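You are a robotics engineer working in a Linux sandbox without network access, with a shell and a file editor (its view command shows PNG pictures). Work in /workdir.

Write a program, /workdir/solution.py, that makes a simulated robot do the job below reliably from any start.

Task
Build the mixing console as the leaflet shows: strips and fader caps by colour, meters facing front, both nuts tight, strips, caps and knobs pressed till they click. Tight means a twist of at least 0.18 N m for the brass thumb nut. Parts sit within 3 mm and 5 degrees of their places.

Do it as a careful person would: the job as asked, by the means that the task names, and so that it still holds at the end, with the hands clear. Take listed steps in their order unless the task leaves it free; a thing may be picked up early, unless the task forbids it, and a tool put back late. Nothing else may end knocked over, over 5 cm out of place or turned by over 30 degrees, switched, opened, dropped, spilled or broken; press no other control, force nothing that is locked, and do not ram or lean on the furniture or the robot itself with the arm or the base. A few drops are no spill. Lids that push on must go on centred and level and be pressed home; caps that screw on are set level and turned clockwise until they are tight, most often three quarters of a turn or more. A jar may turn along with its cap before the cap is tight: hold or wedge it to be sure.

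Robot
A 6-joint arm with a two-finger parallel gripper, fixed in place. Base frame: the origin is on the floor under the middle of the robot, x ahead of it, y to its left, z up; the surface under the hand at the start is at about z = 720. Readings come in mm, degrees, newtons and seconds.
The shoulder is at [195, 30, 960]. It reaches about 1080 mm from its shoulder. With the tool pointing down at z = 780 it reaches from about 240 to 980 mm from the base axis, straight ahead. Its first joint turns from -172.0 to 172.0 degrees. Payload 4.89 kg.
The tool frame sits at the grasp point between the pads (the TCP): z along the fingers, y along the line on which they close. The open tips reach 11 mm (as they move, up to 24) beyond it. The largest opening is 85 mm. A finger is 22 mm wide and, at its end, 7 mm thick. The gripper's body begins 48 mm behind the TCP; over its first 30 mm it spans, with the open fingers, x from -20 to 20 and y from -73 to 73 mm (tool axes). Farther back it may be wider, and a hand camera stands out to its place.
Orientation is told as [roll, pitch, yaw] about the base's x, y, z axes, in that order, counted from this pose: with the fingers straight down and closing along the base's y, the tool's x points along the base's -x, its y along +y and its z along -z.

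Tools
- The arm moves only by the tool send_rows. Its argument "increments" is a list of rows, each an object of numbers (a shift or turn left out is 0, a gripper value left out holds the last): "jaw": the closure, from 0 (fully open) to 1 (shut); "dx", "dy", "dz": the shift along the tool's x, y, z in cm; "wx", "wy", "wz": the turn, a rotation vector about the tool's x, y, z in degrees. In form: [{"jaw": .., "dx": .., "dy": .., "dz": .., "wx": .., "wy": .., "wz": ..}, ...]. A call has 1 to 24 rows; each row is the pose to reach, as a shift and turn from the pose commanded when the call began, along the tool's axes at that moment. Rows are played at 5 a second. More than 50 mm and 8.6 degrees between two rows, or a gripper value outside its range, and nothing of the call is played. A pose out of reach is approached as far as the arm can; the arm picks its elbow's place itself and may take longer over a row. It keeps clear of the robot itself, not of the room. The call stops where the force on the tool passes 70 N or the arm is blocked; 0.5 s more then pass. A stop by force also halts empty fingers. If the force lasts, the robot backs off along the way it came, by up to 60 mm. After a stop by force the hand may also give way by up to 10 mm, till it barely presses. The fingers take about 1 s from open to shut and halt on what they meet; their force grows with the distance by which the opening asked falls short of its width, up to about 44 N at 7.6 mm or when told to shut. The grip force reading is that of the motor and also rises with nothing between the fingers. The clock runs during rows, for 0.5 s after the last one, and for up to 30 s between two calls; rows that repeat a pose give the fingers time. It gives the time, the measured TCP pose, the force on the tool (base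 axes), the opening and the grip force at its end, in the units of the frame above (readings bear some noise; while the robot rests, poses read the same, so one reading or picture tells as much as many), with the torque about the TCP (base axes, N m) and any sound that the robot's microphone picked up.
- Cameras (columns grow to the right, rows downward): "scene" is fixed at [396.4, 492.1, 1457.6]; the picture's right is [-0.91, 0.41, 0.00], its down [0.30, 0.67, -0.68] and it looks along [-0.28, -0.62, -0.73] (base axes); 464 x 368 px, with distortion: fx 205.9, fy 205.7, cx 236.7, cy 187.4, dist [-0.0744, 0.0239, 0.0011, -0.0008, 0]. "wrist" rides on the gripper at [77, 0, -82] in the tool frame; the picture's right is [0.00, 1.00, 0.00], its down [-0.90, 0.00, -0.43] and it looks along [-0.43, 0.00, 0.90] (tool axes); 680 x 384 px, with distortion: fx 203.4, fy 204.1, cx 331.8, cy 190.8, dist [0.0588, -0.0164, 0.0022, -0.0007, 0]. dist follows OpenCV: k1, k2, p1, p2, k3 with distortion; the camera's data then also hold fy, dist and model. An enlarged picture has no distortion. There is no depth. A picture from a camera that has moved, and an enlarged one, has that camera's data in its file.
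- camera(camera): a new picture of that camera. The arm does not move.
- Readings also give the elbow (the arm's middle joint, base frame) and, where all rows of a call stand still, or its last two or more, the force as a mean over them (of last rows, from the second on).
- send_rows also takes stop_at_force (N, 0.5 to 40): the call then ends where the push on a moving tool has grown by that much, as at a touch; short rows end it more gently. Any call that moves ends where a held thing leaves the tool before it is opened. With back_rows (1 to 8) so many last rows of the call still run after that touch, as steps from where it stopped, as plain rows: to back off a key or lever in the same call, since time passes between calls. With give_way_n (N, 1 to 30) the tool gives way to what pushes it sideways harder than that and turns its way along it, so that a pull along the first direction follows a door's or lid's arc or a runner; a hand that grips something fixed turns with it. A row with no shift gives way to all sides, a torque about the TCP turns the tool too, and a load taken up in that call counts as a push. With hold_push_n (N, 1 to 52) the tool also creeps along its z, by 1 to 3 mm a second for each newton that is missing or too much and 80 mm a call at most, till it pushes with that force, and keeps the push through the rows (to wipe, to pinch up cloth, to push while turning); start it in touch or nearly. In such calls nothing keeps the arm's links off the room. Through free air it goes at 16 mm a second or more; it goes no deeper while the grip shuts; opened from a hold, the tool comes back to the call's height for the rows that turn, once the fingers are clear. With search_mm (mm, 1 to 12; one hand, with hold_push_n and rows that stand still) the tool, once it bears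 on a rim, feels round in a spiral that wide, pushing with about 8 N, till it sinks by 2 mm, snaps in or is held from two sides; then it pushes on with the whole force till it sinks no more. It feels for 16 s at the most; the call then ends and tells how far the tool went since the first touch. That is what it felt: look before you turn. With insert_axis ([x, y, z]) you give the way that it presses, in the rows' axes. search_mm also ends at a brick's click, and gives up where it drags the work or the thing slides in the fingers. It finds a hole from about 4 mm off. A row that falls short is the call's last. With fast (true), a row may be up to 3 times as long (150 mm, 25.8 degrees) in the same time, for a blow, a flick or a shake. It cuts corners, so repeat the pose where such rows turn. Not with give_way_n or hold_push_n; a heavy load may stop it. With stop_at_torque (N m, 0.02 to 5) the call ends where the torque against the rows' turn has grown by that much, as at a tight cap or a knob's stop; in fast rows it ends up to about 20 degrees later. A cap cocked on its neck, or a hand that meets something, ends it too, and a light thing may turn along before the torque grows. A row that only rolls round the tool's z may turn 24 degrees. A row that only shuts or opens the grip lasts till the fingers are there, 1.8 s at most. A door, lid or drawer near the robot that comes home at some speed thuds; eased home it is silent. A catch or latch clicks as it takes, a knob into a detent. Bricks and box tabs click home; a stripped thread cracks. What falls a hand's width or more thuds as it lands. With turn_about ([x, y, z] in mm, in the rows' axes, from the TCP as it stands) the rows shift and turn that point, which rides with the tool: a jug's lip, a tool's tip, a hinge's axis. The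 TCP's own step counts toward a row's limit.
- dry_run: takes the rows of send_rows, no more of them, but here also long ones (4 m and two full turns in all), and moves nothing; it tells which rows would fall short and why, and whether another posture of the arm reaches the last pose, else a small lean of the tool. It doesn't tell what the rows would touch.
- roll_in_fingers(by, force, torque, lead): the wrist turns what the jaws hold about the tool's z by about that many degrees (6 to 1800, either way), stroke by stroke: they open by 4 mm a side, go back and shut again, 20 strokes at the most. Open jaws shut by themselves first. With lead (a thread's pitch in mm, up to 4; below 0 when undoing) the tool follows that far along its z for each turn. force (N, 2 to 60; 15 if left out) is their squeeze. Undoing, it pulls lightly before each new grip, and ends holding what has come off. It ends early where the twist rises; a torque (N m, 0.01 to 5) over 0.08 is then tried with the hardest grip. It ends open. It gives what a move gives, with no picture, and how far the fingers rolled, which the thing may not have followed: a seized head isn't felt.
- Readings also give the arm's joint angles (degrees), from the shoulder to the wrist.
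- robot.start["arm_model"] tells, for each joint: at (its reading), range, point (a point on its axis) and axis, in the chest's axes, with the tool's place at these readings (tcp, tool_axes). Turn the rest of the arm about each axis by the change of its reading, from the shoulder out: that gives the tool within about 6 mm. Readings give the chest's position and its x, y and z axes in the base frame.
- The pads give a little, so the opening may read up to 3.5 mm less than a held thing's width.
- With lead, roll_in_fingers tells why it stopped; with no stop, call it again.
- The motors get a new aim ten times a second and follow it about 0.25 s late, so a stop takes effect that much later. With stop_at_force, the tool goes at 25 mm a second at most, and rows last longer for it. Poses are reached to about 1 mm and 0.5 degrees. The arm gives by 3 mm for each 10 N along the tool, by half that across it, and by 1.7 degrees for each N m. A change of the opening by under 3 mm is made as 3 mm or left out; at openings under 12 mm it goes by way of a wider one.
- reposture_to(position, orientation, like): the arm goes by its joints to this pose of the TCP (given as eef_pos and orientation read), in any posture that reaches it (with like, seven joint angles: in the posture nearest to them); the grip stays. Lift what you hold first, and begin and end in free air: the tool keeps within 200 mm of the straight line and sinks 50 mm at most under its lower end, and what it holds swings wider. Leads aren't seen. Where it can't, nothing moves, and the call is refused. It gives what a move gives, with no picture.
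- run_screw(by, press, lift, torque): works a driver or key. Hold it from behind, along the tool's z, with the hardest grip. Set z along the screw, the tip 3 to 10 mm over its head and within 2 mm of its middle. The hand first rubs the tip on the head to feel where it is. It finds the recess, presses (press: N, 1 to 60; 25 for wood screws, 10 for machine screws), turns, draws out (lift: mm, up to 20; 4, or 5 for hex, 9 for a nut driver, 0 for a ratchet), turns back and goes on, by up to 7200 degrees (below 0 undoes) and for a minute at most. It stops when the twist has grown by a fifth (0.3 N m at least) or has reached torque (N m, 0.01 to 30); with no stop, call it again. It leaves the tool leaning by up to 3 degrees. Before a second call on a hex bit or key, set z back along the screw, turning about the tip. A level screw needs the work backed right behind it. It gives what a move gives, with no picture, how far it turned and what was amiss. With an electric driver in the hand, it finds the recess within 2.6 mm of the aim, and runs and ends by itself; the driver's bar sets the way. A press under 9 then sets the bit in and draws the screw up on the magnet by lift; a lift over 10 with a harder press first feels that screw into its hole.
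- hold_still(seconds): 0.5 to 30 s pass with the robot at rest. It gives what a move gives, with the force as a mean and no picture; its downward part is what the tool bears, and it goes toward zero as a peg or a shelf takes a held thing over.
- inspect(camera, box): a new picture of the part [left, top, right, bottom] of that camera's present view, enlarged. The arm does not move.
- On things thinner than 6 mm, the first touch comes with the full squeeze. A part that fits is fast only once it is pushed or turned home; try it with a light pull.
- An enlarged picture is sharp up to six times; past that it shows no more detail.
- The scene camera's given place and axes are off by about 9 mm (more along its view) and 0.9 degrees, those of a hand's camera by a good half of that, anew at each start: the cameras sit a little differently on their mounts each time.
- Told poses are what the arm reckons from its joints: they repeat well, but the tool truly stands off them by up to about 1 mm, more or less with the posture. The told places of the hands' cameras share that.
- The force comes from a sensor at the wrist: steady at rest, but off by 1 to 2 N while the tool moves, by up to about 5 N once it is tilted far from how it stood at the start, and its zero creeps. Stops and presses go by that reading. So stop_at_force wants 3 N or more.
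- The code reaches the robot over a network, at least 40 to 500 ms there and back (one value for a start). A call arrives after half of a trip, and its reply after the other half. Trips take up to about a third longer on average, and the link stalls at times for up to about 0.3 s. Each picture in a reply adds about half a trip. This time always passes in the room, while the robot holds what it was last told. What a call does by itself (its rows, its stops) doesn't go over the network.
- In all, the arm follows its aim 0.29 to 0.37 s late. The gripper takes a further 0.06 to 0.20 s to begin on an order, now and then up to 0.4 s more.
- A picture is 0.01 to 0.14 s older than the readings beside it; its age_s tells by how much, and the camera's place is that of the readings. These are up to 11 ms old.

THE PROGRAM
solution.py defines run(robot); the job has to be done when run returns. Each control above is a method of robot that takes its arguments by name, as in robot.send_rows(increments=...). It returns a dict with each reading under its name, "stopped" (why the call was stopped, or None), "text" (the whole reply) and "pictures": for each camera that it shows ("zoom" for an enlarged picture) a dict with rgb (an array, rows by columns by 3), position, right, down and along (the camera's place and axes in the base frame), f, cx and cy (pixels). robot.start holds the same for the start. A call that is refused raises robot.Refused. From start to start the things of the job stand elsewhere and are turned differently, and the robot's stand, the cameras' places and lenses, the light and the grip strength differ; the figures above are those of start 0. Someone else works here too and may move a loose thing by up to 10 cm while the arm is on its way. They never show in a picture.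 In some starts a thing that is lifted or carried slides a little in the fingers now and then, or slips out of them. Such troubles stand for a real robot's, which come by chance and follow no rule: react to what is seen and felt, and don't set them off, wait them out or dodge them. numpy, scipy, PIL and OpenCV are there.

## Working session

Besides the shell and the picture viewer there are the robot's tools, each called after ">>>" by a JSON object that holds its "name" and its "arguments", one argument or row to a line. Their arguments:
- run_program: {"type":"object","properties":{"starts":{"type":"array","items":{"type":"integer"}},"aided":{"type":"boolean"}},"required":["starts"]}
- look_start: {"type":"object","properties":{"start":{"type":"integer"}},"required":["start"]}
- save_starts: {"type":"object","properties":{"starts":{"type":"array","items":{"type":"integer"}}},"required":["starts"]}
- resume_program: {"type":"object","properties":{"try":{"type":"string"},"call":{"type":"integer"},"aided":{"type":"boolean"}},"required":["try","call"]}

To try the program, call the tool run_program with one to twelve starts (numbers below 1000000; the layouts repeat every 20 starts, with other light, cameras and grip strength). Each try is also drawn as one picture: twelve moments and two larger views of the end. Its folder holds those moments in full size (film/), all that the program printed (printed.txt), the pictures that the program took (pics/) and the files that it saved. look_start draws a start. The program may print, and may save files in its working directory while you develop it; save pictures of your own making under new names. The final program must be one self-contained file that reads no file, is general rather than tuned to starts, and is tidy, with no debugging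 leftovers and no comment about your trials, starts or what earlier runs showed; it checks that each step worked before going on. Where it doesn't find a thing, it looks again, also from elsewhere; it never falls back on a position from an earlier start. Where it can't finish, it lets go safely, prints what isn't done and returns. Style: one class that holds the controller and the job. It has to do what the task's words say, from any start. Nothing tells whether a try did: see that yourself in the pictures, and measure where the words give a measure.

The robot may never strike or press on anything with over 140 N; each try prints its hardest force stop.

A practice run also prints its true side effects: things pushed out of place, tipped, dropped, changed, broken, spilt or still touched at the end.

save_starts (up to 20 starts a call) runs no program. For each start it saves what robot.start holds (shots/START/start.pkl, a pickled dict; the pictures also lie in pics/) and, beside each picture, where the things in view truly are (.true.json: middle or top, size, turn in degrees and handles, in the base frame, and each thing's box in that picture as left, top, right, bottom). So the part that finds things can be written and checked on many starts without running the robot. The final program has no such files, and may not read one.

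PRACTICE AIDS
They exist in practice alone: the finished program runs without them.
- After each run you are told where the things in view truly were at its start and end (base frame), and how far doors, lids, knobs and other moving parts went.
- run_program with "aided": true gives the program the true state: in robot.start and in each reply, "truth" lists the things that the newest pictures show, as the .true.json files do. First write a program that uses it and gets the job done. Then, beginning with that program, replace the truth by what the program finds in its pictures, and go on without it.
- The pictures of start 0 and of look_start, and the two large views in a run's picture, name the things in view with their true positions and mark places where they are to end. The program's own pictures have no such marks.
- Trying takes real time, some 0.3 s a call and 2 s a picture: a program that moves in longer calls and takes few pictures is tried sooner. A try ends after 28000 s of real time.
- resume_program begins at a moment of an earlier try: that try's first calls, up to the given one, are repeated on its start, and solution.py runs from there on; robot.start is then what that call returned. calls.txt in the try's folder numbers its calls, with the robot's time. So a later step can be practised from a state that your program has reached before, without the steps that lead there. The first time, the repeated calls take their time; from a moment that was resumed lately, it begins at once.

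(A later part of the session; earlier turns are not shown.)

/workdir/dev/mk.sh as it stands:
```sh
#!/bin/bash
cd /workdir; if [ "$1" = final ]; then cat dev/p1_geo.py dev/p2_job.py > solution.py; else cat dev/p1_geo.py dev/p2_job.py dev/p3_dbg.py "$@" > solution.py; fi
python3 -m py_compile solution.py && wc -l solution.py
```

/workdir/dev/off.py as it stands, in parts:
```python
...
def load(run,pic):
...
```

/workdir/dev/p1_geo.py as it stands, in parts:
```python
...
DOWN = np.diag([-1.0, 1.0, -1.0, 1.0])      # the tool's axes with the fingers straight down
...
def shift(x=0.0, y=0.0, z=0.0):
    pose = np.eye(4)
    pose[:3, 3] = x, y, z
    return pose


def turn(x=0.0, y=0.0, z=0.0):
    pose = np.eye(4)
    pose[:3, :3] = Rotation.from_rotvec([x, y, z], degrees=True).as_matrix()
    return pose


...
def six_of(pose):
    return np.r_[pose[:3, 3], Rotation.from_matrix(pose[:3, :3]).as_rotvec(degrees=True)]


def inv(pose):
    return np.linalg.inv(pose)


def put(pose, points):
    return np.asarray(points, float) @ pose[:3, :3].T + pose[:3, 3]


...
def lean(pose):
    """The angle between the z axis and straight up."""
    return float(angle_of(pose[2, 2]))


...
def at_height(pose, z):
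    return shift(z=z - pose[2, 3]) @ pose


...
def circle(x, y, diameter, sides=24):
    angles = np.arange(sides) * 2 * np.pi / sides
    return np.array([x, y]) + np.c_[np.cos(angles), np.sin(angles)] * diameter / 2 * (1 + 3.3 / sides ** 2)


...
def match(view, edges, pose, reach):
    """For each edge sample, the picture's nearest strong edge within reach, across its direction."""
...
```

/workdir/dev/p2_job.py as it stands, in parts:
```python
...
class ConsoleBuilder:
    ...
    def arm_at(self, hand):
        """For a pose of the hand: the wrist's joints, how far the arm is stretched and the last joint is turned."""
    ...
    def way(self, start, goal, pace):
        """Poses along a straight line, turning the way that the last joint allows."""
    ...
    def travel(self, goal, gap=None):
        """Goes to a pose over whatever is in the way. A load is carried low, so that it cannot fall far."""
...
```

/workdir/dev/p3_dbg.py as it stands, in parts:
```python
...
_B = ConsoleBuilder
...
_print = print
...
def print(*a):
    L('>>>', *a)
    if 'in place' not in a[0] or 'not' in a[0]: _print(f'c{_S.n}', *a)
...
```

```bash
cd /workdir; cat dev/p3_dbg.py; cat dev/x_drop.py; cat dev/x_probe.py | head -40; cat dev/rec.sh dev/seg.sh; ls runs | tail -20
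```

```text
# ======== development only ========
import pickle as _pk, time as _tm, traceback as _tb
np.set_printoptions(precision=2, suppress=True, linewidth=200)
_B = ConsoleBuilder
_log = open('log.txt', 'w')
_S = Record(n=0, b=None, truth=[], clock=0, t0=_tm.time())
_print = print
def L(*a):
    _print(f'[{_S.clock:6.1f} c{_S.n}]', *a, file=_log, flush=True)
def print(*a):
    L('>>>', *a)
    if 'in place' not in a[0] or 'not' in a[0]: _print(f'c{_S.n}', *a)
def _s(T): return None if T is None else np.r_[T[:3, 3], six_of(turn(z=-heading(T)) @ T)[3:5], heading(T)].round(2).tolist()
_STD = ('clock', 'eef_pos', 'orientation', 'contact_force', 'wrist_torque', 'finger_gap', 'gripper_force', 'joint angles', 'elbow', 'joints allow', 'chest', 'mean force')
_known = []
def _truth(t):
    for o in (t if isinstance(t, list) else t.get('things', [])):
        if 'yaw' not in o: continue
        v = np.r_[o['centre'], o['yaw'] / 2, o['tilt'] / 2]
        if not any(n == o['name'] and np.abs(v - w).max() < 3 for n, w in _known):
            _known.append((o['name'], v)); L('TRUE', o['name'], o['centre'], 'yaw', wrap(o['yaw'] + 90), 'tilt', o['tilt'], o['foot_top_z'])
class _Robot:
    def __init__(s, r): s._r = r; s.start = r.start; s.Refused = r.Refused; s.pics = 0
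    def __getattr__(s, k):
        f = getattr(s._r, k)
        def g(**kw):
            r = f(**kw); _S.n += 1
            if r.get('truth'): _S.truth = r['truth']; _truth(r['truth'])
            if 'eef_pos' in r:
                _S.clock = r['clock']; ex = ' | '.join(l for l in r['text'].split('\n') if l and not l.startswith(_STD))
                L('  ', k, {a: b for a, b in kw.items() if a != 'increments'} or '', r['eef_pos'], r['orientation'], 'F', r['contact_force'], 'g', r['finger_gap'], ex[:230])
            else:
                s.pics += 1; L('  ', k, 'pic', s.pics, kw.get('box'))
            return r
        return g
_fit = fit
def fit(views, shape, pose, freedom, *a, **k):
    p, q = _fit(views, shape, pose, freedom, *a, **k); _S.q = q; _S.qs = getattr(_S, 'qs', [])[-30:] + [round(q, 2)]
    return p, q
def _wrap(name, after):
    f = getattr(_B, name)
    def g(s, *a, **k):
        _S.qs = []; pre = Record(held=s.held and s.held.pose.copy(), frame=s.frame, poses={p.name: p.pose for p in s.parts})
        r = None
        try:
            r = f(s, *a, **k); return r
        finally:
            try: after(s, pre, r, *a)
            except Exception as e: L('dbg', name, repr(e))
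    setattr(_B, name, g)
def _changes(tag):
    def f(s, pre, r, *a):
        for p in s.parts:
            o = pre.poses[p.name]
            if p.pose is not o and (o is None or p.pose is None or len(a) > 1 and a[1] is p or apart(o, p.pose)[0] > 1): L(tag, p.name, _s(o), '->', _s(p.pose))
        L(tag, 'q', _S.qs)
    return f
_wrap('check_loose', _changes('check')); _wrap('seek_lost', _changes('seek'))
_wrap('find_frame', lambda s, pre, r: L('frame', _s(s.frame), _S.qs))
_wrap('calibrate_camera', lambda s, pre, r: L('calib', six_of(s.mount_error), _s(s.frame), r, s.white, _S.qs))
_wrap('see_held', lambda s, pre, r, v: L('HELD', s.held.part.name, six_of(s.held.pose @ inv(pre.held))[3:], (s.held.pose - pre.held)[:3, 3], _S.qs))
_wrap('see_place', lambda s, pre, r, v, p: L('PLACE', p.name, 'frame', _s(s.frame), 'seat', _s(s.seat_of(p)), 'nominal', _s(s.frame @ (p.host.seat if p.host else np.eye(4)) @ p.seat), _S.qs))
_wrap('plan', lambda s, pre, r, p: L('plan', p.name, r and (r.grip.width, _s(p.pose @ r.grip.pose @ DOWN), r.opening, r.spin, round(r.cost, 1))))
_wrap('press', lambda s, pre, r, *a: s.held and L('pressed', a, 'height', round(s.height(), 2), 'off', six_of(inv(s.goal()) @ s.tool)))
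_wrap('enter', lambda s, pre, r, *a: s.held and L('ENTER', s.held.part.name, r, a, 'height', round(s.height(), 2), 'off', six_of(inv(s.goal()) @ s.tool)))
def _conf(s, pre, r, p, v): L('SITS', r, p.name, _s(inv(s.seat_of(p)) @ _S.p), _S.qs)
_fit2 = fit
def fit(*a, **k):
    r = _fit2(*a, **k); _S.p = r[0]; return r
_wrap('sits', _conf)
_wrap('see_frame', lambda s, pre, r, *a: L('see_frame', _s(s.frame), _S.qs))
def _lf(s, pre, r, p, point, half): L('LOOK', p.name, point.round(), half, [(round(o.quality, 2), round(o.worth, 2), _s(o.pose), round(lean(o.pose))) for o in r or [] if o.worth > -9])
_wrap('look_for', _lf)
def _pr(s, pre, r, p):
    plan, place = r; g = plan.grip; hand = p.pose @ g.pose; end = place @ inv(g.pose)
    L('RIGHT %s lean %.0f w%.1f open+%d cost %.0f/%.0f pickslant %.0f placeslant %.0f lean-> %.0f drop %.1f at %s tcp %s' % (p.name, lean(p.pose), g.width, plan.opening - g.width, g.cost, plan.cost, lean(hand @ DOWN), lean(place @ DOWN), lean(end), corners_of(p.shape, end)[:, 2].min() - s.floor, end[:3, 3].round(), g.pose[:3, 3].round()))
_wrap('plan_righting', _pr)
_mv = _B.follow
def _mv2(s, poses, *a, **k):
    r = _mv(s, poses, *a, **k); goal = poses[-1]
    if s.held: L('      landed', r, (s.tool - goal)[:3, 3], six_of(inv(goal) @ s.tool)[3:])
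    return r
_B.follow = _mv2
_snap = _B.snap
def _snap2(s, *a, **k):
    v = _snap(s, *a, **k)
    _pk.dump(dict(pic=s.robot.pics, rgb=v.rgb.astype(np.uint8), told=v.told, pose=v.pose, f=v.f, centre=v.centre, tool=s.tool, gap=s.gap, frame=s.frame, floor=s.floor, white=s.white,
                  parts={p.name: (p.pose, p.seated) for p in s.parts}, held=s.held and (s.held.part.name, s.held.pose), site=s.site), open(f'v{s.robot.pics:03d}.pkl', 'wb'))
    return v
_B.snap = _snap2
_run = run
def run(robot):
    try: _run(_Robot(robot))
    except BaseException: L(_tb.format_exc()); _print(_tb.format_exc()[-900:])
    _print('clock', _S.clock, 'calls', _S.n, 'cpu', round(_tm.process_time()), 'real', round(_tm.time() - _S.t0))

# forced drops for testing the recovery
_D = Record(rng=None, done=set(), P=DROP_P, wild=DROP_WILD, sorts=DROP_SORTS)
_line_up = _B.line_up
def _line_up2(s):
    part = s.held.part
    if _D.rng is None: _D.rng = np.random.default_rng(int(abs(s.frame[0, 3]) * 1000) % 100000)
    rng = _D.rng
    if part.name not in _D.done:
        _D.done.add(part.name)
        if part.sort in _D.sorts and rng.random() < _D.P:
            goal = s.goal(part.kind.entry + 14)
            hand = s.way(s.aim, at_height(goal, s.aim[2, 3]), 5); hand = hand[int(rng.uniform(0.15, 1.0) * (len(hand) - 1))]
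            wild = rng.random() < _D.wild
            if wild:
                a = rng.uniform(0, 2 * np.pi) if part.sort not in ('strip', 'bridge') else np.pi * rng.integers(2) + rng.uniform(-.2, .2) + (part.sort == 'bridge') * np.pi / 2
                t = rng.uniform(30, 54)
                other = shift(*hand[:3, 3]) @ turn(t * np.cos(a), t * np.sin(a), 0) @ shift(*-hand[:3, 3]) @ hand
                if s.reaches(other): hand = other
            s.travel(at_height(hand, s.safe_heights([hand], s.gap, 8)[0] + wild * rng.uniform(0, 15)))
            last = s.tool @ s.held.pose; w = s.held.grip.width
            s.held = None; s.lose(part, shift(*rng.uniform(-15, 15, 2)) @ last, fallen=True)
            s.jaws(w + 16); s.rise(25); s.jaws(0)
            raise RuntimeError('TEST DROP' + ' wild' * wild)
    return _line_up(s)
_B.line_up = _line_up2

def _work(s):
    at = put(s.frame, (-185, -150, 0))
    for name, gap, tilt in (('camdown', 14, turn(y=48)), ('camdown', 14, turn(y=62)), ('camdown+roll', 14, turn(y=42, x=42)), ('roll', 5, turn(x=62)), ('roll', 40, turn(x=62)), ('camup', 14, turn(y=-62))):
        hand = tilt @ DOWN
        back = -hand[:3, 2]
        hand = shift(*at) @ turn(z=90 - np.degrees(np.arctan2(back[1], back[0]))) @ hand
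        if not s.reaches(hand): hand = shift(*at) @ turn(z=180) @ shift(*-at) @ hand
        cam = put(hand, s.mount[:3, 3]) - hand[:3, 3]
        z = s.safe_heights([hand], gap, 25)[0]
        try:
            s.travel(at_height(hand, z), gap)
            ok = s.move(at_height(hand, z - 55), 2, touch=4)
            P = s.bulk(s.tool, s.gap); i = P[:, 2].argmin()
            _print(name, gap, 'cam dz', cam[2].round(), 'touched', not ok, 'model low', (P[i, 2] - TABLE).round(1), put(inv(s.tool), P[i]).round(), 'tips', (put(s.tool, hand_model(gap).skin[:900])[:, 2].min() - TABLE).round(1), s.arm_at(s.tool).wrist.round())
            s.move(at_height(s.aim, z + 30), 15)
        except RuntimeError as e: _print(name, e)
    s.travel(shift(*at) @ shift(z=200) @ DOWN)
_B.work = _work
grep -E ">>>|LOOK|RIGHT|TRUE" runs/$1*/log.txt | grep -v "left out" | awk -v a=${2:-0} -v b=${3:-99999} '{match($0,/ c[0-9]+\]/); n=substr($0,RSTART+2,RLENGTH-3)+0; if(n>=a&&n<=b) print}' | sed 's/np.float64//g; s/^\[ *[0-9.]* //' | cut -c1-${4:-200}
awk -v a=$2 -v b=$3 '{match($0,/ c[0-9]+\]/); n=substr($0,RSTART+2,RLENGTH-3)+0; if(n>=a&&n<=b) print}' runs/$1*/log.txt | sed 's/np.float64//g; s/^\[ *[0-9.]* //; s/send_rows//' | cut -c1-${4:-260}
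017_start32
017_start33
017_start34
017_start35
017_start36
018_start36
019_start41
019_start42
019_start43
019_start44
019_start45
019_start46
020_start47
020_start48
020_start49
020_start52
021_start47
021_start48
021_start49
021_start52
```

```bash
cd /workdir; python3 - <<'E'
import pickle
s=pickle.load(open('shots/0/start.pkl','rb'))
print(s.keys())
print(s['arm_model'])
print(s['text'][:1500])
E
grep -n "robot's body" -r runs/021_start52/*.txt | head -5 | cut -c1-600
```

```text
dict_keys(['stopped', 'text', 'clock', 'eef_pos', 'orientation', 'contact_force', 'wrist_torque', 'finger_gap', 'gripper_force', 'joint angles', 'elbow', 'chest position', 'chest axes', 'pictures', 'arm_model'])
{'at': [-77.55, 4.25, 0.0, 94.55, 98.82, 90.0, -77.56], 'range': [[-170.0, 170.0], [-95.0, 112.0], [0.0, 0.0], [2.0, 164.0], [-66.0, 273.0], [-170.0, 170.0], [-175.0, 175.0]], 'point': [[60.0, 0.0, 0.0], [194.8, 29.7, 0.0], [194.8, 29.7, 0.0], [73.6, -29.3, 423.8], [157.1, -407.5, 363.8], [281.2, -380.1, 363.8], [302.7, -477.8, 263.9]], 'axis': [[0.0, 0.0, 1.0], [0.9765, 0.2156, 0.0], [0.0, 0.0, 0.0], [0.9765, 0.2156, 0.0], [-0.9765, -0.2156, 0.0], [-0.2156, 0.9765, -0.0003], [0.0, -0.0003, -1.0]], 'slides': [False, False, False, False, False, False, False], 'tcp': [302.7, -477.9, 121.8], 'tool_axes': [[-1.0, -0.0002, 0.0], [-0.0002, 1.0, -0.0003], [0.0, -0.0003, -1.0]]}
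clock: 0.0
eef_pos: [302.8, -477.9, 1081.9]
orientation: [0.0, 0.0, 0.0]
contact_force: [0.0, 0.0, 0.0]
wrist_torque: [0.0, 0.0, 0.0]
finger_gap: 85.1
gripper_force: 0.1
joint angles: [-77.6, 4.3, 0.0, 94.6, 98.8, 90.0, -77.6]
elbow: [74.0, -29.0, 1384.1]
chest position: [0.0, 0.1, 960.0]
chest axes: [[1.0, 0.0, 0.0], [0.0, 1.0, 0.0], [0.0, 0.0, 1.0]]
runs/021_start52/log.txt:148:[ 172.9 c86]    send_rows  [489.8, 126.4, 786.8] [0.1, -56.2, 0.3] F [1.9, 2.4, 0.6] g 7.9 out of reach, approached as far as the arm can: row 2 (row 2: the arm would meet the robot's body; short by 4.0 mm and 0.0 degrees)
runs/021_start52/log.txt:1683:[3141.0 c1136]    send_rows  [430.4, -195.6, 757.1] [0.5, 50.0, 118.2] F [0.3, 0.5, 1.7] g 22.1 out of reach, approached as far as the arm can: row 16 (row 16: the arm would meet the robot's body; short by 4.0 mm and 7.0 degrees)
runs/021_start52/log.txt:1688:[3143.7 c1138]    send_rows  [420.2, -176.4, 772.5] [0.4, 51.0, 118.7] F [0.6, 0.7, 1.1] g 22.1 out of reach, approached as far as the arm can: row 1 (row 1: the arm would meet the robot's body; short by 15.0 mm and 2.0 degrees)
runs/021_start52/log.txt:1691:[3144.9 c1139]    send_rows  [414.1, -165.1, 782.3] [0.4, 51.0, 118.7] F [0.7, 0.8, 0.5] g 22.1 out of reach, approached as far as the arm can: row 2 (row 2: the arm would meet the robot's body; short by 7.0 mm and 0.0 degrees)
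runs/021_start52/log.txt:1693:[3146.0 c1140]    send_rows  [416.9, -168.1, 777.4] [0.7, 51.7, 118.9] F [0.9, 0.9, 1.1] g 22.1 out of reach, approached as far as the arm can: row 1 (row 1: the arm would meet the robot's body; short by 19.0 mm and 2.0 degrees)
```

```bash
cd /workdir; cat > dev/x_dry.py <<'E'

def _build(s):
    import time
    rng = np.random.default_rng(1); out = []
    s.travel(shift(600, -150, 1000) @ DOWN, 20)
    t0 = time.time()
    for i in range(700):
        at = np.r_[rng.uniform(180, 820), rng.uniform(-700, 350), rng.uniform(735, 900)]
        t = rng.uniform(0, 56) if i % 3 == 0 else rng.uniform(35, 56); a = rng.uniform(0, 2 * np.pi)
        yaw = rng.uniform(-180, 180)
        hand = shift(*at) @ turn(t * np.cos(a), t * np.sin(a), 0) @ turn(z=yaw) @ DOWN
        arm = s.arm_at(hand)
        if abs(arm.wrist) > 168 or arm.stretch > 860: continue
        top = at_height(hand, 1000)
        P = s.way(s.aim, top, 1000); P = [P[k] for k in np.linspace(0, len(P) - 1, 7).astype(int)[1:]] + [hand]
        sixes = [six_of(inv(s.aim) @ pose) / [10, 10, 10, 1, 1, 1] for pose in P]
        try:
            r = s.robot._r.dry_run(increments=[dict(zip(('dx', 'dy', 'dz', 'wx', 'wy', 'wz'), map(float, six))) for six in sixes])
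        except s.robot.Refused as e:
            r = dict(text='REFUSED ' + str(e))
        if i < 8: _print({k: v for k, v in r.items()})
        out.append((P, r['text']))
    _print(len(out), time.time() - t0)
    _pk.dump((out, s.shoulder, s.side_step), open('dry.pkl', 'wb'))
_B.build = _build
E
dev/mk.sh dev/x_dry.py
```

```text
1696 solution.py
```

>>> {"name": "run_program", "arguments": {
  "starts": [52],
  "aided": true
}}

```text
start 52: the program ran to its end; ended at 145 s after 644 calls; force stops 0; side effects: none; picture: runs/022_start52/film.png
truly, at the start (base frame, mm): meter bridge middle [797.0, -408.0, 769.0], turned -90.0 degrees; red channel strip middle [687.0, 165.0, 770.0], turned -90.0 degrees; yellow channel strip middle [699.0, 65.0, 770.0], turned -90.0 degrees; green channel strip middle [687.0, 265.0, 770.0], turned -90.0 degrees; blue channel strip middle [699.0, 115.0, 770.0], turned -90.0 degrees; white main strip middle [687.0, 215.0, 769.0], turned -90.0 degrees; brass thumb nut middle [732.0, -345.0, 755.0], turned -90.0 degrees; brass thumb nut middle [732.0, -415.0, 755.0], turned -90.0 degrees; red fader cap middle [615.0, -405.0, 754.0], turned -102.0 degrees; yellow fader cap middle [615.0, -305.0, 754.0], turned -96.0 degrees; green fader cap middle [615.0, -505.0, 754.0], turned -90.0 degrees; blue fader cap middle [615.0, -355.0, 754.0], turned -84.0 degrees; white fader cap middle [615.0, -455.0, 754.0], turned -78.0 degrees; gain knob middle [675.0, -310.0, 755.0], turned -90.0 degrees; gain knob middle [675.0, -360.0, 755.0], turned -40.0 degrees; gain knob middle [675.0, -410.0, 755.0], turned 10.0 degrees
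truly, at the end (base frame, mm): meter bridge middle [797.0, -408.0, 769.0], turned -90.0 degrees; red channel strip middle [687.0, 165.0, 770.0], turned -90.0 degrees; yellow channel strip middle [699.0, 65.0, 770.0], turned -90.0 degrees; green channel strip middle [687.0, 265.0, 770.0], turned -90.0 degrees; blue channel strip middle [699.0, 115.0, 770.0], turned -90.0 degrees; white main strip middle [687.0, 215.0, 769.0], turned -90.0 degrees; brass thumb nut middle [732.0, -345.0, 755.0], turned -90.0 degrees; brass thumb nut middle [732.0, -415.0, 755.0], turned -90.0 degrees; red fader cap middle [615.0, -405.0, 754.0], turned -102.0 degrees; yellow fader cap middle [615.0, -305.0, 754.0], turned -96.0 degrees; green fader cap middle [615.0, -505.0, 754.0], turned -90.0 degrees; blue fader cap middle [615.0, -355.0, 754.0], turned -84.0 degrees; white fader cap middle [615.0, -455.0, 754.0], turned -78.0 degrees; gain knob middle [675.0, -310.0, 755.0], turned -90.0 degrees; gain knob middle [675.0, -360.0, 755.0], turned -40.0 degrees; gain knob middle [675.0, -410.0, 755.0], turned 10.0 degrees
ures': {}}
{'stopped': None, 'text': 'every row is in reach', 'every row is in reach': '', 'truth': [{'name': 'meter bridge', 'centre': [797.0, -408.0, 769.0], 'size': [242.0, 38.0, 42.0], 'yaw': -90.0, 'tilt': 0, 'foot_top_z': [748.0, 790.0]}, {'name': 'red channel strip', 'centre': [687.0, 165.0, 770.0], 'size': [32.0, 130.0, 44.0], 'yaw': -90.0, 'tilt': 0, 'foot_top_z': [748.0, 792.0]}, {'name': 'yellow channel strip', 'centre': [699.0, 65.0, 770.0], 'size': [32.0, 130.0, 44.0], 'yaw': -90.0, 'tilt': 0, 'foot_top_z': [748.0, 792.0]}, {'name': 'green channel strip', 'centre': [687.0, 265.0, 770.0], 'size': [32.0, 130.0, 44.0], 'yaw': -90.0, 'tilt': 0, 'foot_top_z':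 [748.0, 792.0]}, {'name': 'blue channel strip', 'centre': [699.0, 115.0, 770.0], 'size': [32.0, 130.0, 44.0], 'yaw': -90.0, 'tilt': 0, 'foot_top_z': [748.0, 792.0]}, {'name': 'white main strip', 'centre': [687.0, 215.0, 769.0], 'size': [32.0, 130.0, 42.0], 'yaw': -90.0, 'tilt': 0, 'foot_top_z': [748.0, 790.0]}, {'name': 'brass thumb nut', 'centre': [732.0, -345.0, 755.0], 'size': [28.0, 28.0, 14.0], 'yaw': -90.0, 'tilt': 0, 'foot_top_z': [748.0, 762.0]}, {'name': 'brass thumb nut', 'centre': [732.0, -415.0, 755.0], 'size': [28.0, 28.0, 14.0], 'yaw': -90.0, 'tilt': 0, 'foot_top_z': [748.0, 762.0]}, {'name': 'red fader cap', 'centre': [615.0, -405.0, 754.0], 'size': [14.0, 22.0, 13.0], 'yaw': -102.0, 'tilt': 0, 'foot_top_z': [748.0, 761.0]}, {'name': 'yellow fader cap', 'centre': [615.0, -305.0, 754.0], 'size': [14.0, 22.0, 13.0], 'yaw': -96.0, 'tilt': 0, 'foot_top_z': [748.0, 761.0]}, {'name': 'green fader cap', 'centre': [615.0, -505.0, 754.0], 'size': [14.0, 22.0, 13.0], 'yaw': -90.0, 'tilt': 0, 'foot_top_z': [748.0, 761.0]}, {'name': 'blue fader cap', 'centre': [615.0, -355.0, 754.0], 'size': [14.0, 22.0, 13.0], 'yaw': -84.0, 'tilt': 0, 'foot_top_z': [748.0, 761.0]}, {'name': 'white fader cap', 'centre': [615.0, -455.0, 754.0], 'size': [14.0, 22.0, 13.0], 'yaw': -78.0, 'tilt': 0, 'foot_top_z': [748.0, 761.0]}, {'name': 'gain knob', 'centre': [675.0, -310.0, 755.0], 'size': [16.0, 16.0, 15.0], 'yaw': -90.0, 'tilt': 0, 'foot_top_z': [748.0, 763.0]}, {'name': 'gain knob', 'centre': [675.0, -360.0, 755.0], 'size': [16.0, 16.0, 15.0], 'yaw': -40.0, 'tilt': 0, 'foot_top_z': [748.0, 763.0]}, {'name': 'gain knob', 'centre': [675.0, -410.0, 755.0], 'size': [16.0, 16.0, 15.0], 'yaw': 10.0, 'tilt': 0, 'foot_top_z': [748.0, 763.0]}], 'pictures': {}}
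643 82.34755229949951
clock 2.0 calls 1 cpu 2 real 83
```

```bash
cd /workdir; cat > /tmp/d.py <<'E'
import pickle, re, sys, collections
sys.path.insert(0,'dev')
import numpy as np
exec(open('dev/p1_geo.py').read()); exec(open('dev/p2_job.py').read())
out, sh, ss = pickle.load(open('runs/022_start52/dry.pkl','rb'))
b = object.__new__(ConsoleBuilder); b.shoulder=sh; b.side_step=ss
c=collections.Counter(re.sub(r'[-0-9.]+','N',t)[:230] for _,t in out)
for k,v in c.most_common(14): print(v,repr(k))
print([t for _,t in out if 'body' in t][:3])
E
python3 /tmp/d.py
```

```text
486 'every row is in reach'
55 'would fall short: row N, N (row N: joint N at its end (N is at the shoulder); short by N mm and N degrees; another posture of the arm reaches the last pose)'
25 "would fall short: row N (row N: the arm would meet the robot's body; short by N mm and N degrees; no clear posture reaches the last pose from here; it does with the tool turned by [N, N, N] degrees about the base axes)"
18 "would fall short: row N, N (row N: the arm would meet the robot's body; short by N mm and N degrees; no clear posture reaches the last pose from here; it does with the tool turned by [N, N, N] degrees about the base axes)"
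13 'would fall short: row N, N, N (row N: joint N at its end (N is at the shoulder); short by N mm and N degrees; another posture of the arm reaches the last pose)'
10 'would fall short: row N (row N: joint N at its end (N is at the shoulder); short by N mm and N degrees; another posture of the arm reaches the last pose)'
10 "would fall short: row N (row N: the arm would meet the robot's body; short by N mm and N degrees; another posture of the arm reaches the last pose)"
5 'would fall short: row N, N (row N: joint N at its end (N is at the shoulder); short by N mm and N degrees; no clear posture reaches the last pose from here; it does with the tool turned by [N, N, N] degrees about the base axes)'
5 'would fall short: row N, N, N (row N: joint N at its end (N is at the shoulder); short by N mm and N degrees; no clear posture reaches the last pose from here; it does with the tool turned by [N, N, N] degrees about the base axes)'
4 "would fall short: row N, N (row N: the arm would meet the robot's body; short by N mm and N degrees; another posture of the arm reaches the last pose)"
3 "would fall short: row N, N, N (row N: the arm would meet the robot's body; short by N mm and N degrees; no clear posture reaches the last pose from here)"
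2 "would fall short: row N, N (row N: the arm would meet the robot's body; short by N mm and N degrees; no clear posture reaches the last pose from here)"
2 'would fall short: row N, N, N, N (row N: joint N at its end (N is at the shoulder); short by N mm and N degrees; no clear posture reaches the last pose from here; it does with the tool turned by [N, N, N] degrees about the base ax'
1 'would fall short: row N, N, N (row N: joint N at its end (N is at the shoulder); short by N mm and N degrees; no clear posture reaches the last pose from here)'
["would fall short: row 5, 6, 7 (row 5: the arm would meet the robot's body; short by 17.0 mm and 3.0 degrees; no clear posture reaches the last pose from here)", "would fall short: row 7 (row 7: the arm would meet the robot's body; short by 164.0 mm and 0.0 degrees; no clear posture reaches the last pose from here; it does with the tool turned by [13.0, -5.0, 6.0] degrees about the base axes)", "would fall short: row 6, 7 (row 6: the arm would meet the robot's body; short by 17.0 mm and 6.0 degrees; no clear posture reaches the last pose from here; it does with the tool turned by [-18.0, 12.0, -20.0] degrees about the base axes)"]
```

```bash
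cd /workdir; cat >> /tmp/d.py <<'E'
rows=[]
for P,t in out:
    m=re.match(r'would fall short: row ([0-9, ]+) \(row (\d+): ([^;]*); short by ([0-9.]+) mm',t)
    first = int(m[2]) if m else 99
    for k,p in enumerate(P,1):
        if k>first: break
        why = '' if k<first else m[3]
        a=b.arm_at(p)
        J=a.joints-sh
        rad=np.hypot(J[:,0],J[:,1]); 
        rb=np.hypot(a.joints[:,0],a.joints[:,1])
        # planar coordinates of the forearm's end
        side=put(turn(z=a.swing),Y); fwd=put(turn(z=a.swing),X)
        rows.append((why,k,a.stretch,*rb,*a.joints[:,2],J[2]@fwd,np.hypot(*(p[:2,3])),float(m[4]) if why else 0,a.swing))
import cv2
img=np.full((700,1400,3),255,np.uint8)
col=lambda w:(0,160,0) if not w else (0,0,255) if 'body' in w else (255,0,0) if 'joint 3' in w else (255,0,255)
print(collections.Counter(r[0] for r in rows))
for r in sorted(rows,key=lambda r:bool(r[0])):
    cv2.circle(img,(int(r[9]*0.75)+20,int(1400-r[8])),2,col(r[0]),-1)
    cv2.circle(img,(700+int(r[3]*0.7),int(1400-r[6])),2,col(r[0]),-1)
for x in range(0,900,100):
    cv2.putText(img,str(x),(int(x*.75)+20,690),0,.4,0); cv2.putText(img,str(x),(700+int(x*.7),690),0,.4,0)
for z in range(800,1400,100): cv2.putText(img,str(z),(0,1400-z),0,.4,0)
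cv2.imwrite('/tmp/a.png',img)
j=[r for r in rows if 'joint 3' in r[0]]
print(sorted((round(r[2]),r[11]) for r in j))
print(sorted(round(r[2]) for r in rows if not r[0])[-20:])
pickle.dump(rows,open('/tmp/rows.pkl','wb'))
E
python3 /tmp/d.py | tail -3
```

```text
Counter({'': 4194, "the arm would meet the robot's body": 63, 'joint 6 at its end (1 is at the shoulder)': 62, 'joint 3 at its end (1 is at the shoulder)': 29, "the arm can't take that pose from this posture": 3})
[(673, 69.0), (698, 70.0), (761, 68.0), (822, 7.0), (823, 5.0), (824, 7.0), (826, 7.0), (827, 44.0), (831, 14.0), (831, 16.0), (833, 12.0), (833, 16.0), (834, 14.0), (834, 18.0), (835, 8.0), (838, 22.0), (843, 56.0), (845, 27.0), (845, 28.0), (846, 27.0), (849, 12.0), (851, 11.0), (851, 33.0), (857, 30.0), (861, 38.0), (865, 56.0), (866, 59.0), (879, 13.0), (892, 18.0)]
[800, 801, 802, 803, 804, 805, 806, 807, 808, 808, 808, 808, 809, 809, 811, 811, 812, 813, 814, 820]
```

View /tmp/a.png

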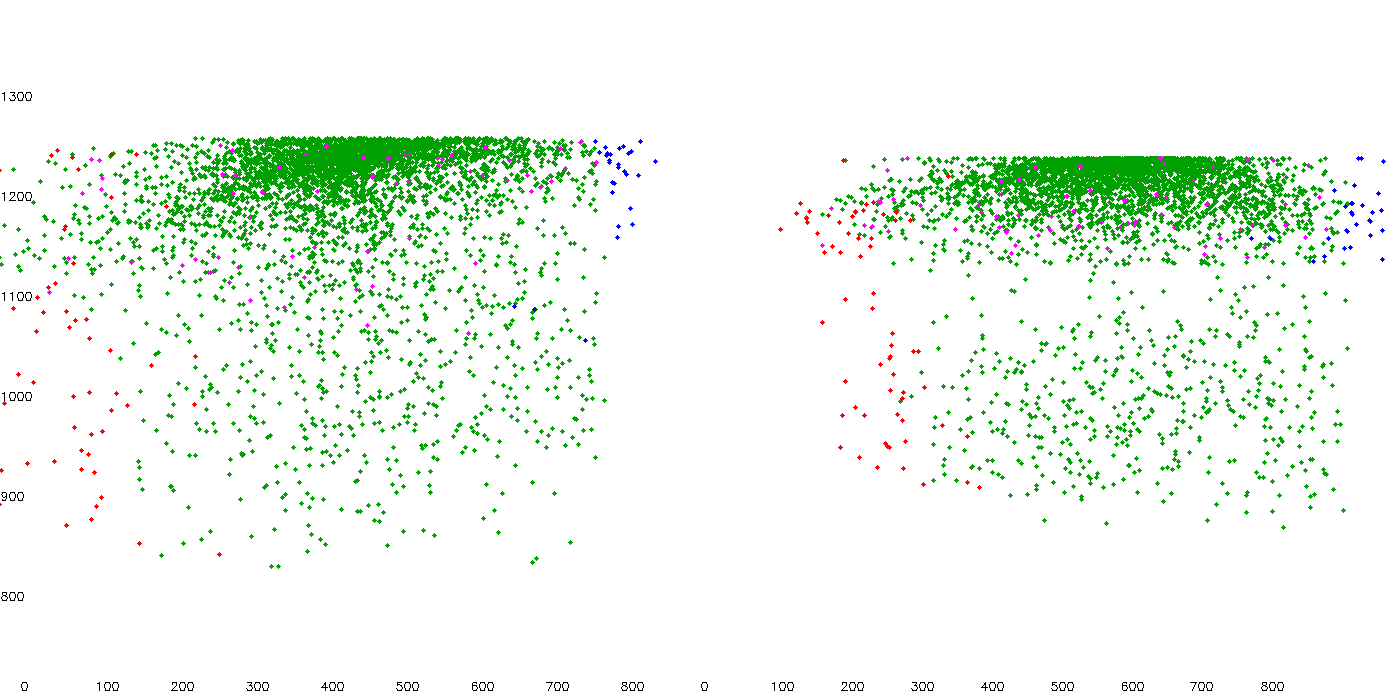

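```bash
cd /workdir; cat > /tmp/d2.py <<'E'
exec(open('/tmp/d.py').read().split('c=coll')[0])
n=0
for P,t in out:
    m=re.match(r'would fall short: row ([0-9, ]+) \(row (\d+): ([^;]*); short by ([0-9.]+) mm and ([0-9.]+)',t)
    if m and 'joint 6' in m[3]:
        n+=1
        if n<25: print(m[1],m[4],m[5],[round(b.arm_at(p).wrist) for p in P], round(lean(P[-1]@DOWN)))
print()
for P,t in out:
    m=re.match(r'would fall short: row ([0-9, ]+) \(row (\d+): ([^;]*); short by ([0-9.]+) mm and ([0-9.]+)',t)
    if m and ('body' in m[3] or 'posture' in m[3] or 'joint 3' in m[3] and b.arm_at(P[int(m[2])-1]).stretch<800):
        p=P[int(m[2])-1]; a=b.arm_at(p)
        r=np.hypot(*a.joints[0,:2])
        if r>270: print(m[2],m[3][-10:],m[4],m[5],round(r),a.joints.round().tolist(),round(a.stretch),round(lean(p@DOWN)), round(a.wrist))
E
python3 /tmp/d2.py
```

```text
6, 7 17.0 65.0 [3, -18, -38, -60, -83, -114, -114] 16
6, 7 9.0 35.0 [1, -24, -44, -76, -110, -149, -149] 51
5, 6, 7 12.0 55.0 [-6, -39, -71, -100, -125, -143, -143] 3
6, 7 6.0 27.0 [3, -21, -48, -77, -108, -147, -147] 53
6, 7 20.0 69.0 [6, -19, -45, -71, -98, -123, -123] 32
6, 7 18.0 61.0 [10, -8, -29, -54, -82, -108, -108] 46
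6, 7 12.0 64.0 [-3, -33, -63, -92, -116, -133, -133] 44
6, 7 2.0 26.0 [-8, -37, -72, -98, -124, -158, -158] 16
5, 6, 7 21.0 74.0 [2, -21, -46, -73, -102, -140, -140] 30
5, 6, 7 17.0 57.0 [-5, -34, -64, -95, -127, -159, -159] 4
6, 7 12.0 39.0 [2, -19, -45, -72, -105, -142, -142] 43
6, 7 14.0 76.0 [0, -25, -41, -56, -66, -70, -70] 46
5, 6, 7 9.0 66.0 [-10, -42, -76, -99, -119, -141, -141] 37
5, 6, 7 12.0 55.0 [1, -27, -51, -85, -115, -154, -154] 44
5, 6, 7 19.0 92.0 [-7, -33, -56, -68, -68, -25, -25] 42
6, 7 12.0 41.0 [1, -28, -53, -86, -112, -145, -145] 14
6, 7 3.0 20.0 [2, -28, -62, -89, -122, -158, -158] 45
6, 7 7.0 51.0 [-5, -38, -66, -88, -107, -124, -124] 41
6, 7 2.0 21.0 [-7, -34, -59, -85, -116, -160, -160] 36
6, 7 9.0 43.0 [5, -18, -44, -77, -112, -140, -140] 53
5, 6, 7 16.0 60.0 [3, -21, -55, -86, -116, -156, -156] 42
6, 7 27.0 83.0 [5, -18, -38, -53, -71, -91, -91] 33
5, 6, 7 12.0 56.0 [-9, -48, -83, -107, -129, -152, -152] 55
5, 6, 7 17.0 54.0 [1, -25, -52, -86, -125, -162, -162] 40

7 bot's body 164.0 0.0 294 [[293.0, -10.0, 959.0], [228.0, 40.0, 903.0], [150.0, -60.0, 903.0]] 122 48 -118
7 bot's body 76.0 0.0 272 [[211.0, -173.0, 1044.0], [202.0, -80.0, 1007.0], [76.0, -92.0, 1007.0]] 104 24 82
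7 bot's body 200.0 0.0 271 [[267.0, 45.0, 952.0], [205.0, 77.0, 880.0], [148.0, -37.0, 880.0]] 124 48 -112
7 bot's body 94.0 0.0 271 [[271.0, 19.0, 1042.0], [194.0, 71.0, 1004.0], [123.0, -34.0, 1004.0]] 84 25 150
6 bot's body 20.0 109.0 281 [[192.0, -206.0, 1188.0], [193.0, -124.0, 1245.0], [66.0, -122.0, 1245.0]] 310 39 -93
6 bot's body 42.0 17.0 280 [[128.0, 249.0, 1180.0], [57.0, 182.0, 1202.0], [144.0, 90.0, 1202.0]] 272 42 131
7 bot's body 77.0 0.0 382 [[370.0, -95.0, 917.0], [324.0, -54.0, 995.0], [239.0, -149.0, 995.0]] 236 54 -33
6  shoulder) 68.0 234.0 876 [[728.0, -489.0, 1138.0], [684.0, -444.0, 1060.0], [593.0, -533.0, 1060.0]] 761 55 -135
7 bot's body 24.0 0.0 346 [[337.0, -79.0, 974.0], [279.0, -23.0, 1034.0], [192.0, -115.0, 1034.0]] 190 40 28
6 bot's body 21.0 9.0 301 [[193.0, -230.0, 1179.0], [193.0, -156.0, 1246.0], [66.0, -155.0, 1246.0]] 325 42 -49
7 bot's body 6.0 0.0 400 [[248.0, -313.0, 912.0], [236.0, -240.0, 845.0], [111.0, -261.0, 845.0]] 289 55 52
7 bot's body 149.0 0.0 382 [[377.0, 60.0, 963.0], [319.0, 74.0, 1043.0], [289.0, -49.0, 1043.0]] 248 54 0
7 bot's body 28.0 0.0 320 [[250.0, -199.0, 915.0], [230.0, -121.0, 856.0], [107.0, -153.0, 856.0]] 191 44 3
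6  shoulder) 69.0 256.0 788 [[585.0, -528.0, 1162.0], [544.0, -468.0, 1094.0], [439.0, -540.0, 1094.0]] 673 48 -158
7 bot's body 28.0 0.0 305 [[252.0, 172.0, 1049.0], [163.0, 155.0, 1007.0], [186.0, 30.0, 1007.0]] 138 42 -26
7 bot's body 5.0 0.0 312 [[287.0, -123.0, 1048.0], [237.0, -36.0, 1050.0], [127.0, -100.0, 1050.0]] 150 1 -65
7 bot's body 17.0 0.0 276 [[262.0, 87.0, 1066.0], [165.0, 112.0, 1079.0], [134.0, -11.0, 1079.0]] 141 41 -53
7 bot's body 138.0 0.0 289 [[289.0, 12.0, 979.0], [210.0, 63.0, 945.0], [141.0, -43.0, 945.0]] 93 46 78
6 bot's body 6.0 1.0 355 [[222.0, 277.0, 1224.0], [144.0, 222.0, 1194.0], [217.0, 118.0, 1194.0]] 305 22 -141
7 bot's body 115.0 0.0 289 [[281.0, 66.0, 1002.0], [194.0, 96.0, 965.0], [152.0, -24.0, 965.0]] 95 46 139
7 bot's body 180.0 0.0 291 [[272.0, -103.0, 932.0], [227.0, -23.0, 894.0], [116.0, -85.0, 894.0]] 121 36 59
7 bot's body 59.0 0.0 274 [[175.0, 210.0, 1054.0], [108.0, 175.0, 989.0], [166.0, 62.0, 989.0]] 126 42 -86
7 bot's body 4.0 0.0 320 [[246.0, 205.0, 1012.0], [153.0, 173.0, 995.0], [194.0, 53.0, 995.0]] 148 12 7
7 bot's body 80.0 0.0 272 [[230.0, -145.0, 1010.0], [211.0, -61.0, 1061.0], [87.0, -89.0, 1061.0]] 137 47 127
6  shoulder) 70.0 260.0 815 [[655.0, -485.0, 1161.0], [609.0, -432.0, 1090.0], [513.0, -515.0, 1090.0]] 698 48 -159
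7 bot's body 6.0 0.0 277 [[272.0, -49.0, 1025.0], [220.0, 16.0, 1081.0], [121.0, -64.0, 1081.0]] 149 56 -69
7 bot's body 95.0 0.0 291 [[245.0, -157.0, 1008.0], [220.0, -69.0, 969.0], [98.0, -104.0, 969.0]] 111 34 80
7 bot's body 149.0 0.0 282 [[270.0, -82.0, 986.0], [227.0, -13.0, 927.0], [119.0, -81.0, 927.0]] 105 39 -49
```

```bash
cd /workdir; cat > /tmp/d3.py <<'E'
exec(open('/tmp/d.py').read().split('c=coll')[0])
rows=pickle.load(open('/tmp/rows.pkl','rb'))
bad=[r for r in rows if 'body' in r[0] or 'posture' in r[0]]; ok=[r for r in rows if not r[0] and r[1]==7]
print('stretch',sorted(round(r[2]) for r in bad)[-15:])
print('fwd',sorted(round(r[9]) for r in bad)[-15:])
print('rb2',sorted(round(r[5]) for r in bad)[-15:])
print('ok stretch', sorted(round(r[2]) for r in ok)[:70])
for pos,o in (([489.8, 126.4, 786.8],[0.1, -56.2, 0.3]),([430.4, -195.6, 757.1],[0.5, 50.0, 118.2]),([414.1, -165.1, 782.3],[0.4, 51.0, 118.7])):
    t=shift(*pos); t[:3,:3]=Rotation.from_euler('xyz',o,degrees=True).as_matrix()@DOWN[:3,:3]
    a=b.arm_at(t); print(a.stretch,a.joints.round().tolist(),a.wrist)
# normal work
for x in (380,):
  for y in (-270,-120,0,100):
    for yaw in (0,90):
      for tilt in (0,10,-20):
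        a=b.arm_at(shift(x,y,780)@turn(z=yaw)@turn(y=tilt)@DOWN); print(round(a.stretch),end=' ')
E
python3 /tmp/d3.py; grep -n "joint 3" runs/021_start48/log.txt | cut -c1-250
```

```text
stretch [270, 271, 272, 281, 288, 288, 289, 291, 291, 294, 298, 301, 305, 310, 325]
fwd [108, 110, 120, 122, 123, 123, 129, 143, 155, 160, 175, 196, 233, 234, 265]
rb2 [152, 154, 162, 162, 169, 170, 177, 187, 188, 201, 224, 247, 282, 283, 293]
ok stretch [157, 159, 162, 165, 167, 168, 171, 180, 182, 191, 196, 200, 200, 203, 204, 204, 204, 205, 206, 207, 208, 211, 219, 221, 222, 226, 228, 232, 234, 234, 234, 236, 240, 241, 245, 245, 246, 248, 248, 248, 249, 251, 255, 258, 258, 260, 261, 261, 262, 267, 270, 280, 280, 281, 281, 285, 286, 293, 295, 296, 297, 298, 298, 300, 301, 305, 305, 306, 306, 308]
207.26009389804338 [[289.0, 125.0, 921.0], [233.0, 127.0, 838.0], [228.0, 0.0, 838.0]] 1.4844729522231028
219.6162842927267 [[345.0, -31.0, 913.0], [288.0, 8.0, 840.0], [216.0, -97.0, 840.0]] 161.38797329207495
187.59011333117064 [[325.0, 1.0, 935.0], [266.0, 35.0, 862.0], [202.0, -74.0, 862.0]] 159.2043773348173
303 339 237 303 274 370 223 268 134 223 207 269 200 249 102 200 201 216 216 263 126 216 231 201 818:[1345.2 c464]    send_rows  [552.8, -479.2, 793.9] [-0.1, 55.8, -60.1] F [0.4, 0.6, -0.3] g 28.3 out of reach, approached as far as the arm can: row 4 (row 4: joint 3 at its end (1 is at the shoulder); short by 10.0 mm and 0.0 degrees)
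819:[1346.5 c465]    send_rows  [550.8, -477.9, 825.9] [-0.1, 55.7, -60.1] F [1.1, 0.0, -1.1] g 28.3 out of reach, approached as far as the arm can: row 2 (row 2: joint 3 at its end (1 is at the shoulder); short by 32.0 mm and 0.0 degrees)
821:[1347.7 c466]    send_rows  [550.7, -477.9, 826.0] [-0.1, 55.7, -60.1] F [1.2, 0.2, -0.7] g 28.3 out of reach, approached as far as the arm can: row 1 (row 1: joint 3 at its end (1 is at the shoulder); short by 11.0 mm and 0.0 degrees)
822:[1348.8 c467]    send_rows  [549.7, -476.8, 847.9] [0.3, 55.3, -59.8] F [0.8, 0.1, -0.3] g 28.3 out of reach, approached as far as the arm can: row 1 (row 1: joint 3 at its end (1 is at the shoulder); short by 11.0 mm and 0.0 degrees)
```

```bash
cd /workdir; cat > /tmp/d4.py <<'E'
exec(open('/tmp/d.py').read().split('c=coll')[0])
res=[]
for P,t in out:
    m=re.match(r'would fall short: row ([0-9, ]+) \(row (\d+): ([^;]*); short by ([0-9.]+) mm',t)
    first = int(m[2]) if m else 99
    for k,p in enumerate(P,1):
        if k>first: break
        why = '' if k<first else m[3]
        if 'joint' in why: continue
        a=b.arm_at(p)
        res.append((bool(why),k,a.stretch,lean(p@DOWN),a.joints[2,2], np.hypot(*a.joints[2,:2]), np.hypot(*(a.joints[2,:2]-sh[:2]))))
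R=np.array(res,float)
bad=R[:,0]>0
for name,ok in (('220',R[:,2]>220),('220+2s',R[:,2]>220+2*R[:,3]),('200+2.2s',R[:,2]>200+2.2*R[:,3]),('180+2.5s',R[:,2]>180+2.5*R[:,3])):
    print(name,'bad passed',(bad&ok).sum(),'low bad passed',(bad&ok&(R[:,1]==7)).sum(),'good refused',(~bad&~ok).sum(), R[bad&ok][:,1:].round().tolist()[:6])
print(R[bad&(R[:,3]<25)][:,1:].round())
E
python3 /tmp/d4.py
```

```text
220 bad passed 19 low bad passed 3 good refused 61 [[6.0, 310.0, 39.0, 1245.0, 139.0, 122.0], [6.0, 272.0, 42.0, 1202.0, 170.0, 123.0], [7.0, 236.0, 54.0, 995.0, 282.0, 233.0], [6.0, 325.0, 42.0, 1246.0, 169.0, 155.0], [7.0, 289.0, 55.0, 845.0, 283.0, 266.0], [6.0, 298.0, 39.0, 1247.0, 141.0, 81.0]]
220+2s bad passed 7 low bad passed 0 good refused 200 [[6.0, 310.0, 39.0, 1245.0, 139.0, 122.0], [6.0, 325.0, 42.0, 1246.0, 169.0, 155.0], [6.0, 298.0, 39.0, 1247.0, 141.0, 81.0], [6.0, 305.0, 22.0, 1194.0, 247.0, 196.0], [6.0, 271.0, 7.0, 1229.0, 75.0, 29.0], [6.0, 294.0, 35.0, 1249.0, 97.0, 51.0]]
200+2.2s bad passed 10 low bad passed 0 good refused 177 [[6.0, 310.0, 39.0, 1245.0, 139.0, 122.0], [6.0, 325.0, 42.0, 1246.0, 169.0, 155.0], [6.0, 298.0, 39.0, 1247.0, 141.0, 81.0], [6.0, 291.0, 40.0, 1234.0, 58.0, 99.0], [6.0, 291.0, 40.0, 1242.0, 125.0, 70.0], [6.0, 305.0, 22.0, 1194.0, 247.0, 196.0]]
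180+2.5s bad passed 11 low bad passed 0 good refused 159 [[6.0, 310.0, 39.0, 1245.0, 139.0, 122.0], [6.0, 325.0, 42.0, 1246.0, 169.0, 155.0], [6.0, 298.0, 39.0, 1247.0, 141.0, 81.0], [6.0, 291.0, 40.0, 1234.0, 58.0, 99.0], [6.0, 291.0, 40.0, 1242.0, 125.0, 70.0], [6.0, 288.0, 41.0, 1233.0, 117.0, 91.0]]
[[7.000e+00 1.040e+02 2.400e+01 1.007e+03 1.190e+02 9.300e+01]
 [7.000e+00 8.400e+01 2.500e+01 1.004e+03 1.270e+02 7.100e+01]
 [7.000e+00 1.500e+02 1.000e+00 1.050e+03 1.620e+02 1.200e+02]
 [6.000e+00 3.050e+02 2.200e+01 1.194e+03 2.470e+02 1.960e+02]
 [6.000e+00 2.710e+02 7.000e+00 1.229e+03 7.500e+01 2.900e+01]
 [7.000e+00 1.570e+02 1.500e+01 1.112e+03 9.800e+01 3.800e+01]
 [7.000e+00 1.480e+02 1.200e+01 9.950e+02 2.010e+02 1.440e+02]
 [7.000e+00 1.320e+02 8.000e+00 1.092e+03 5.200e+01 1.300e+01]]
```

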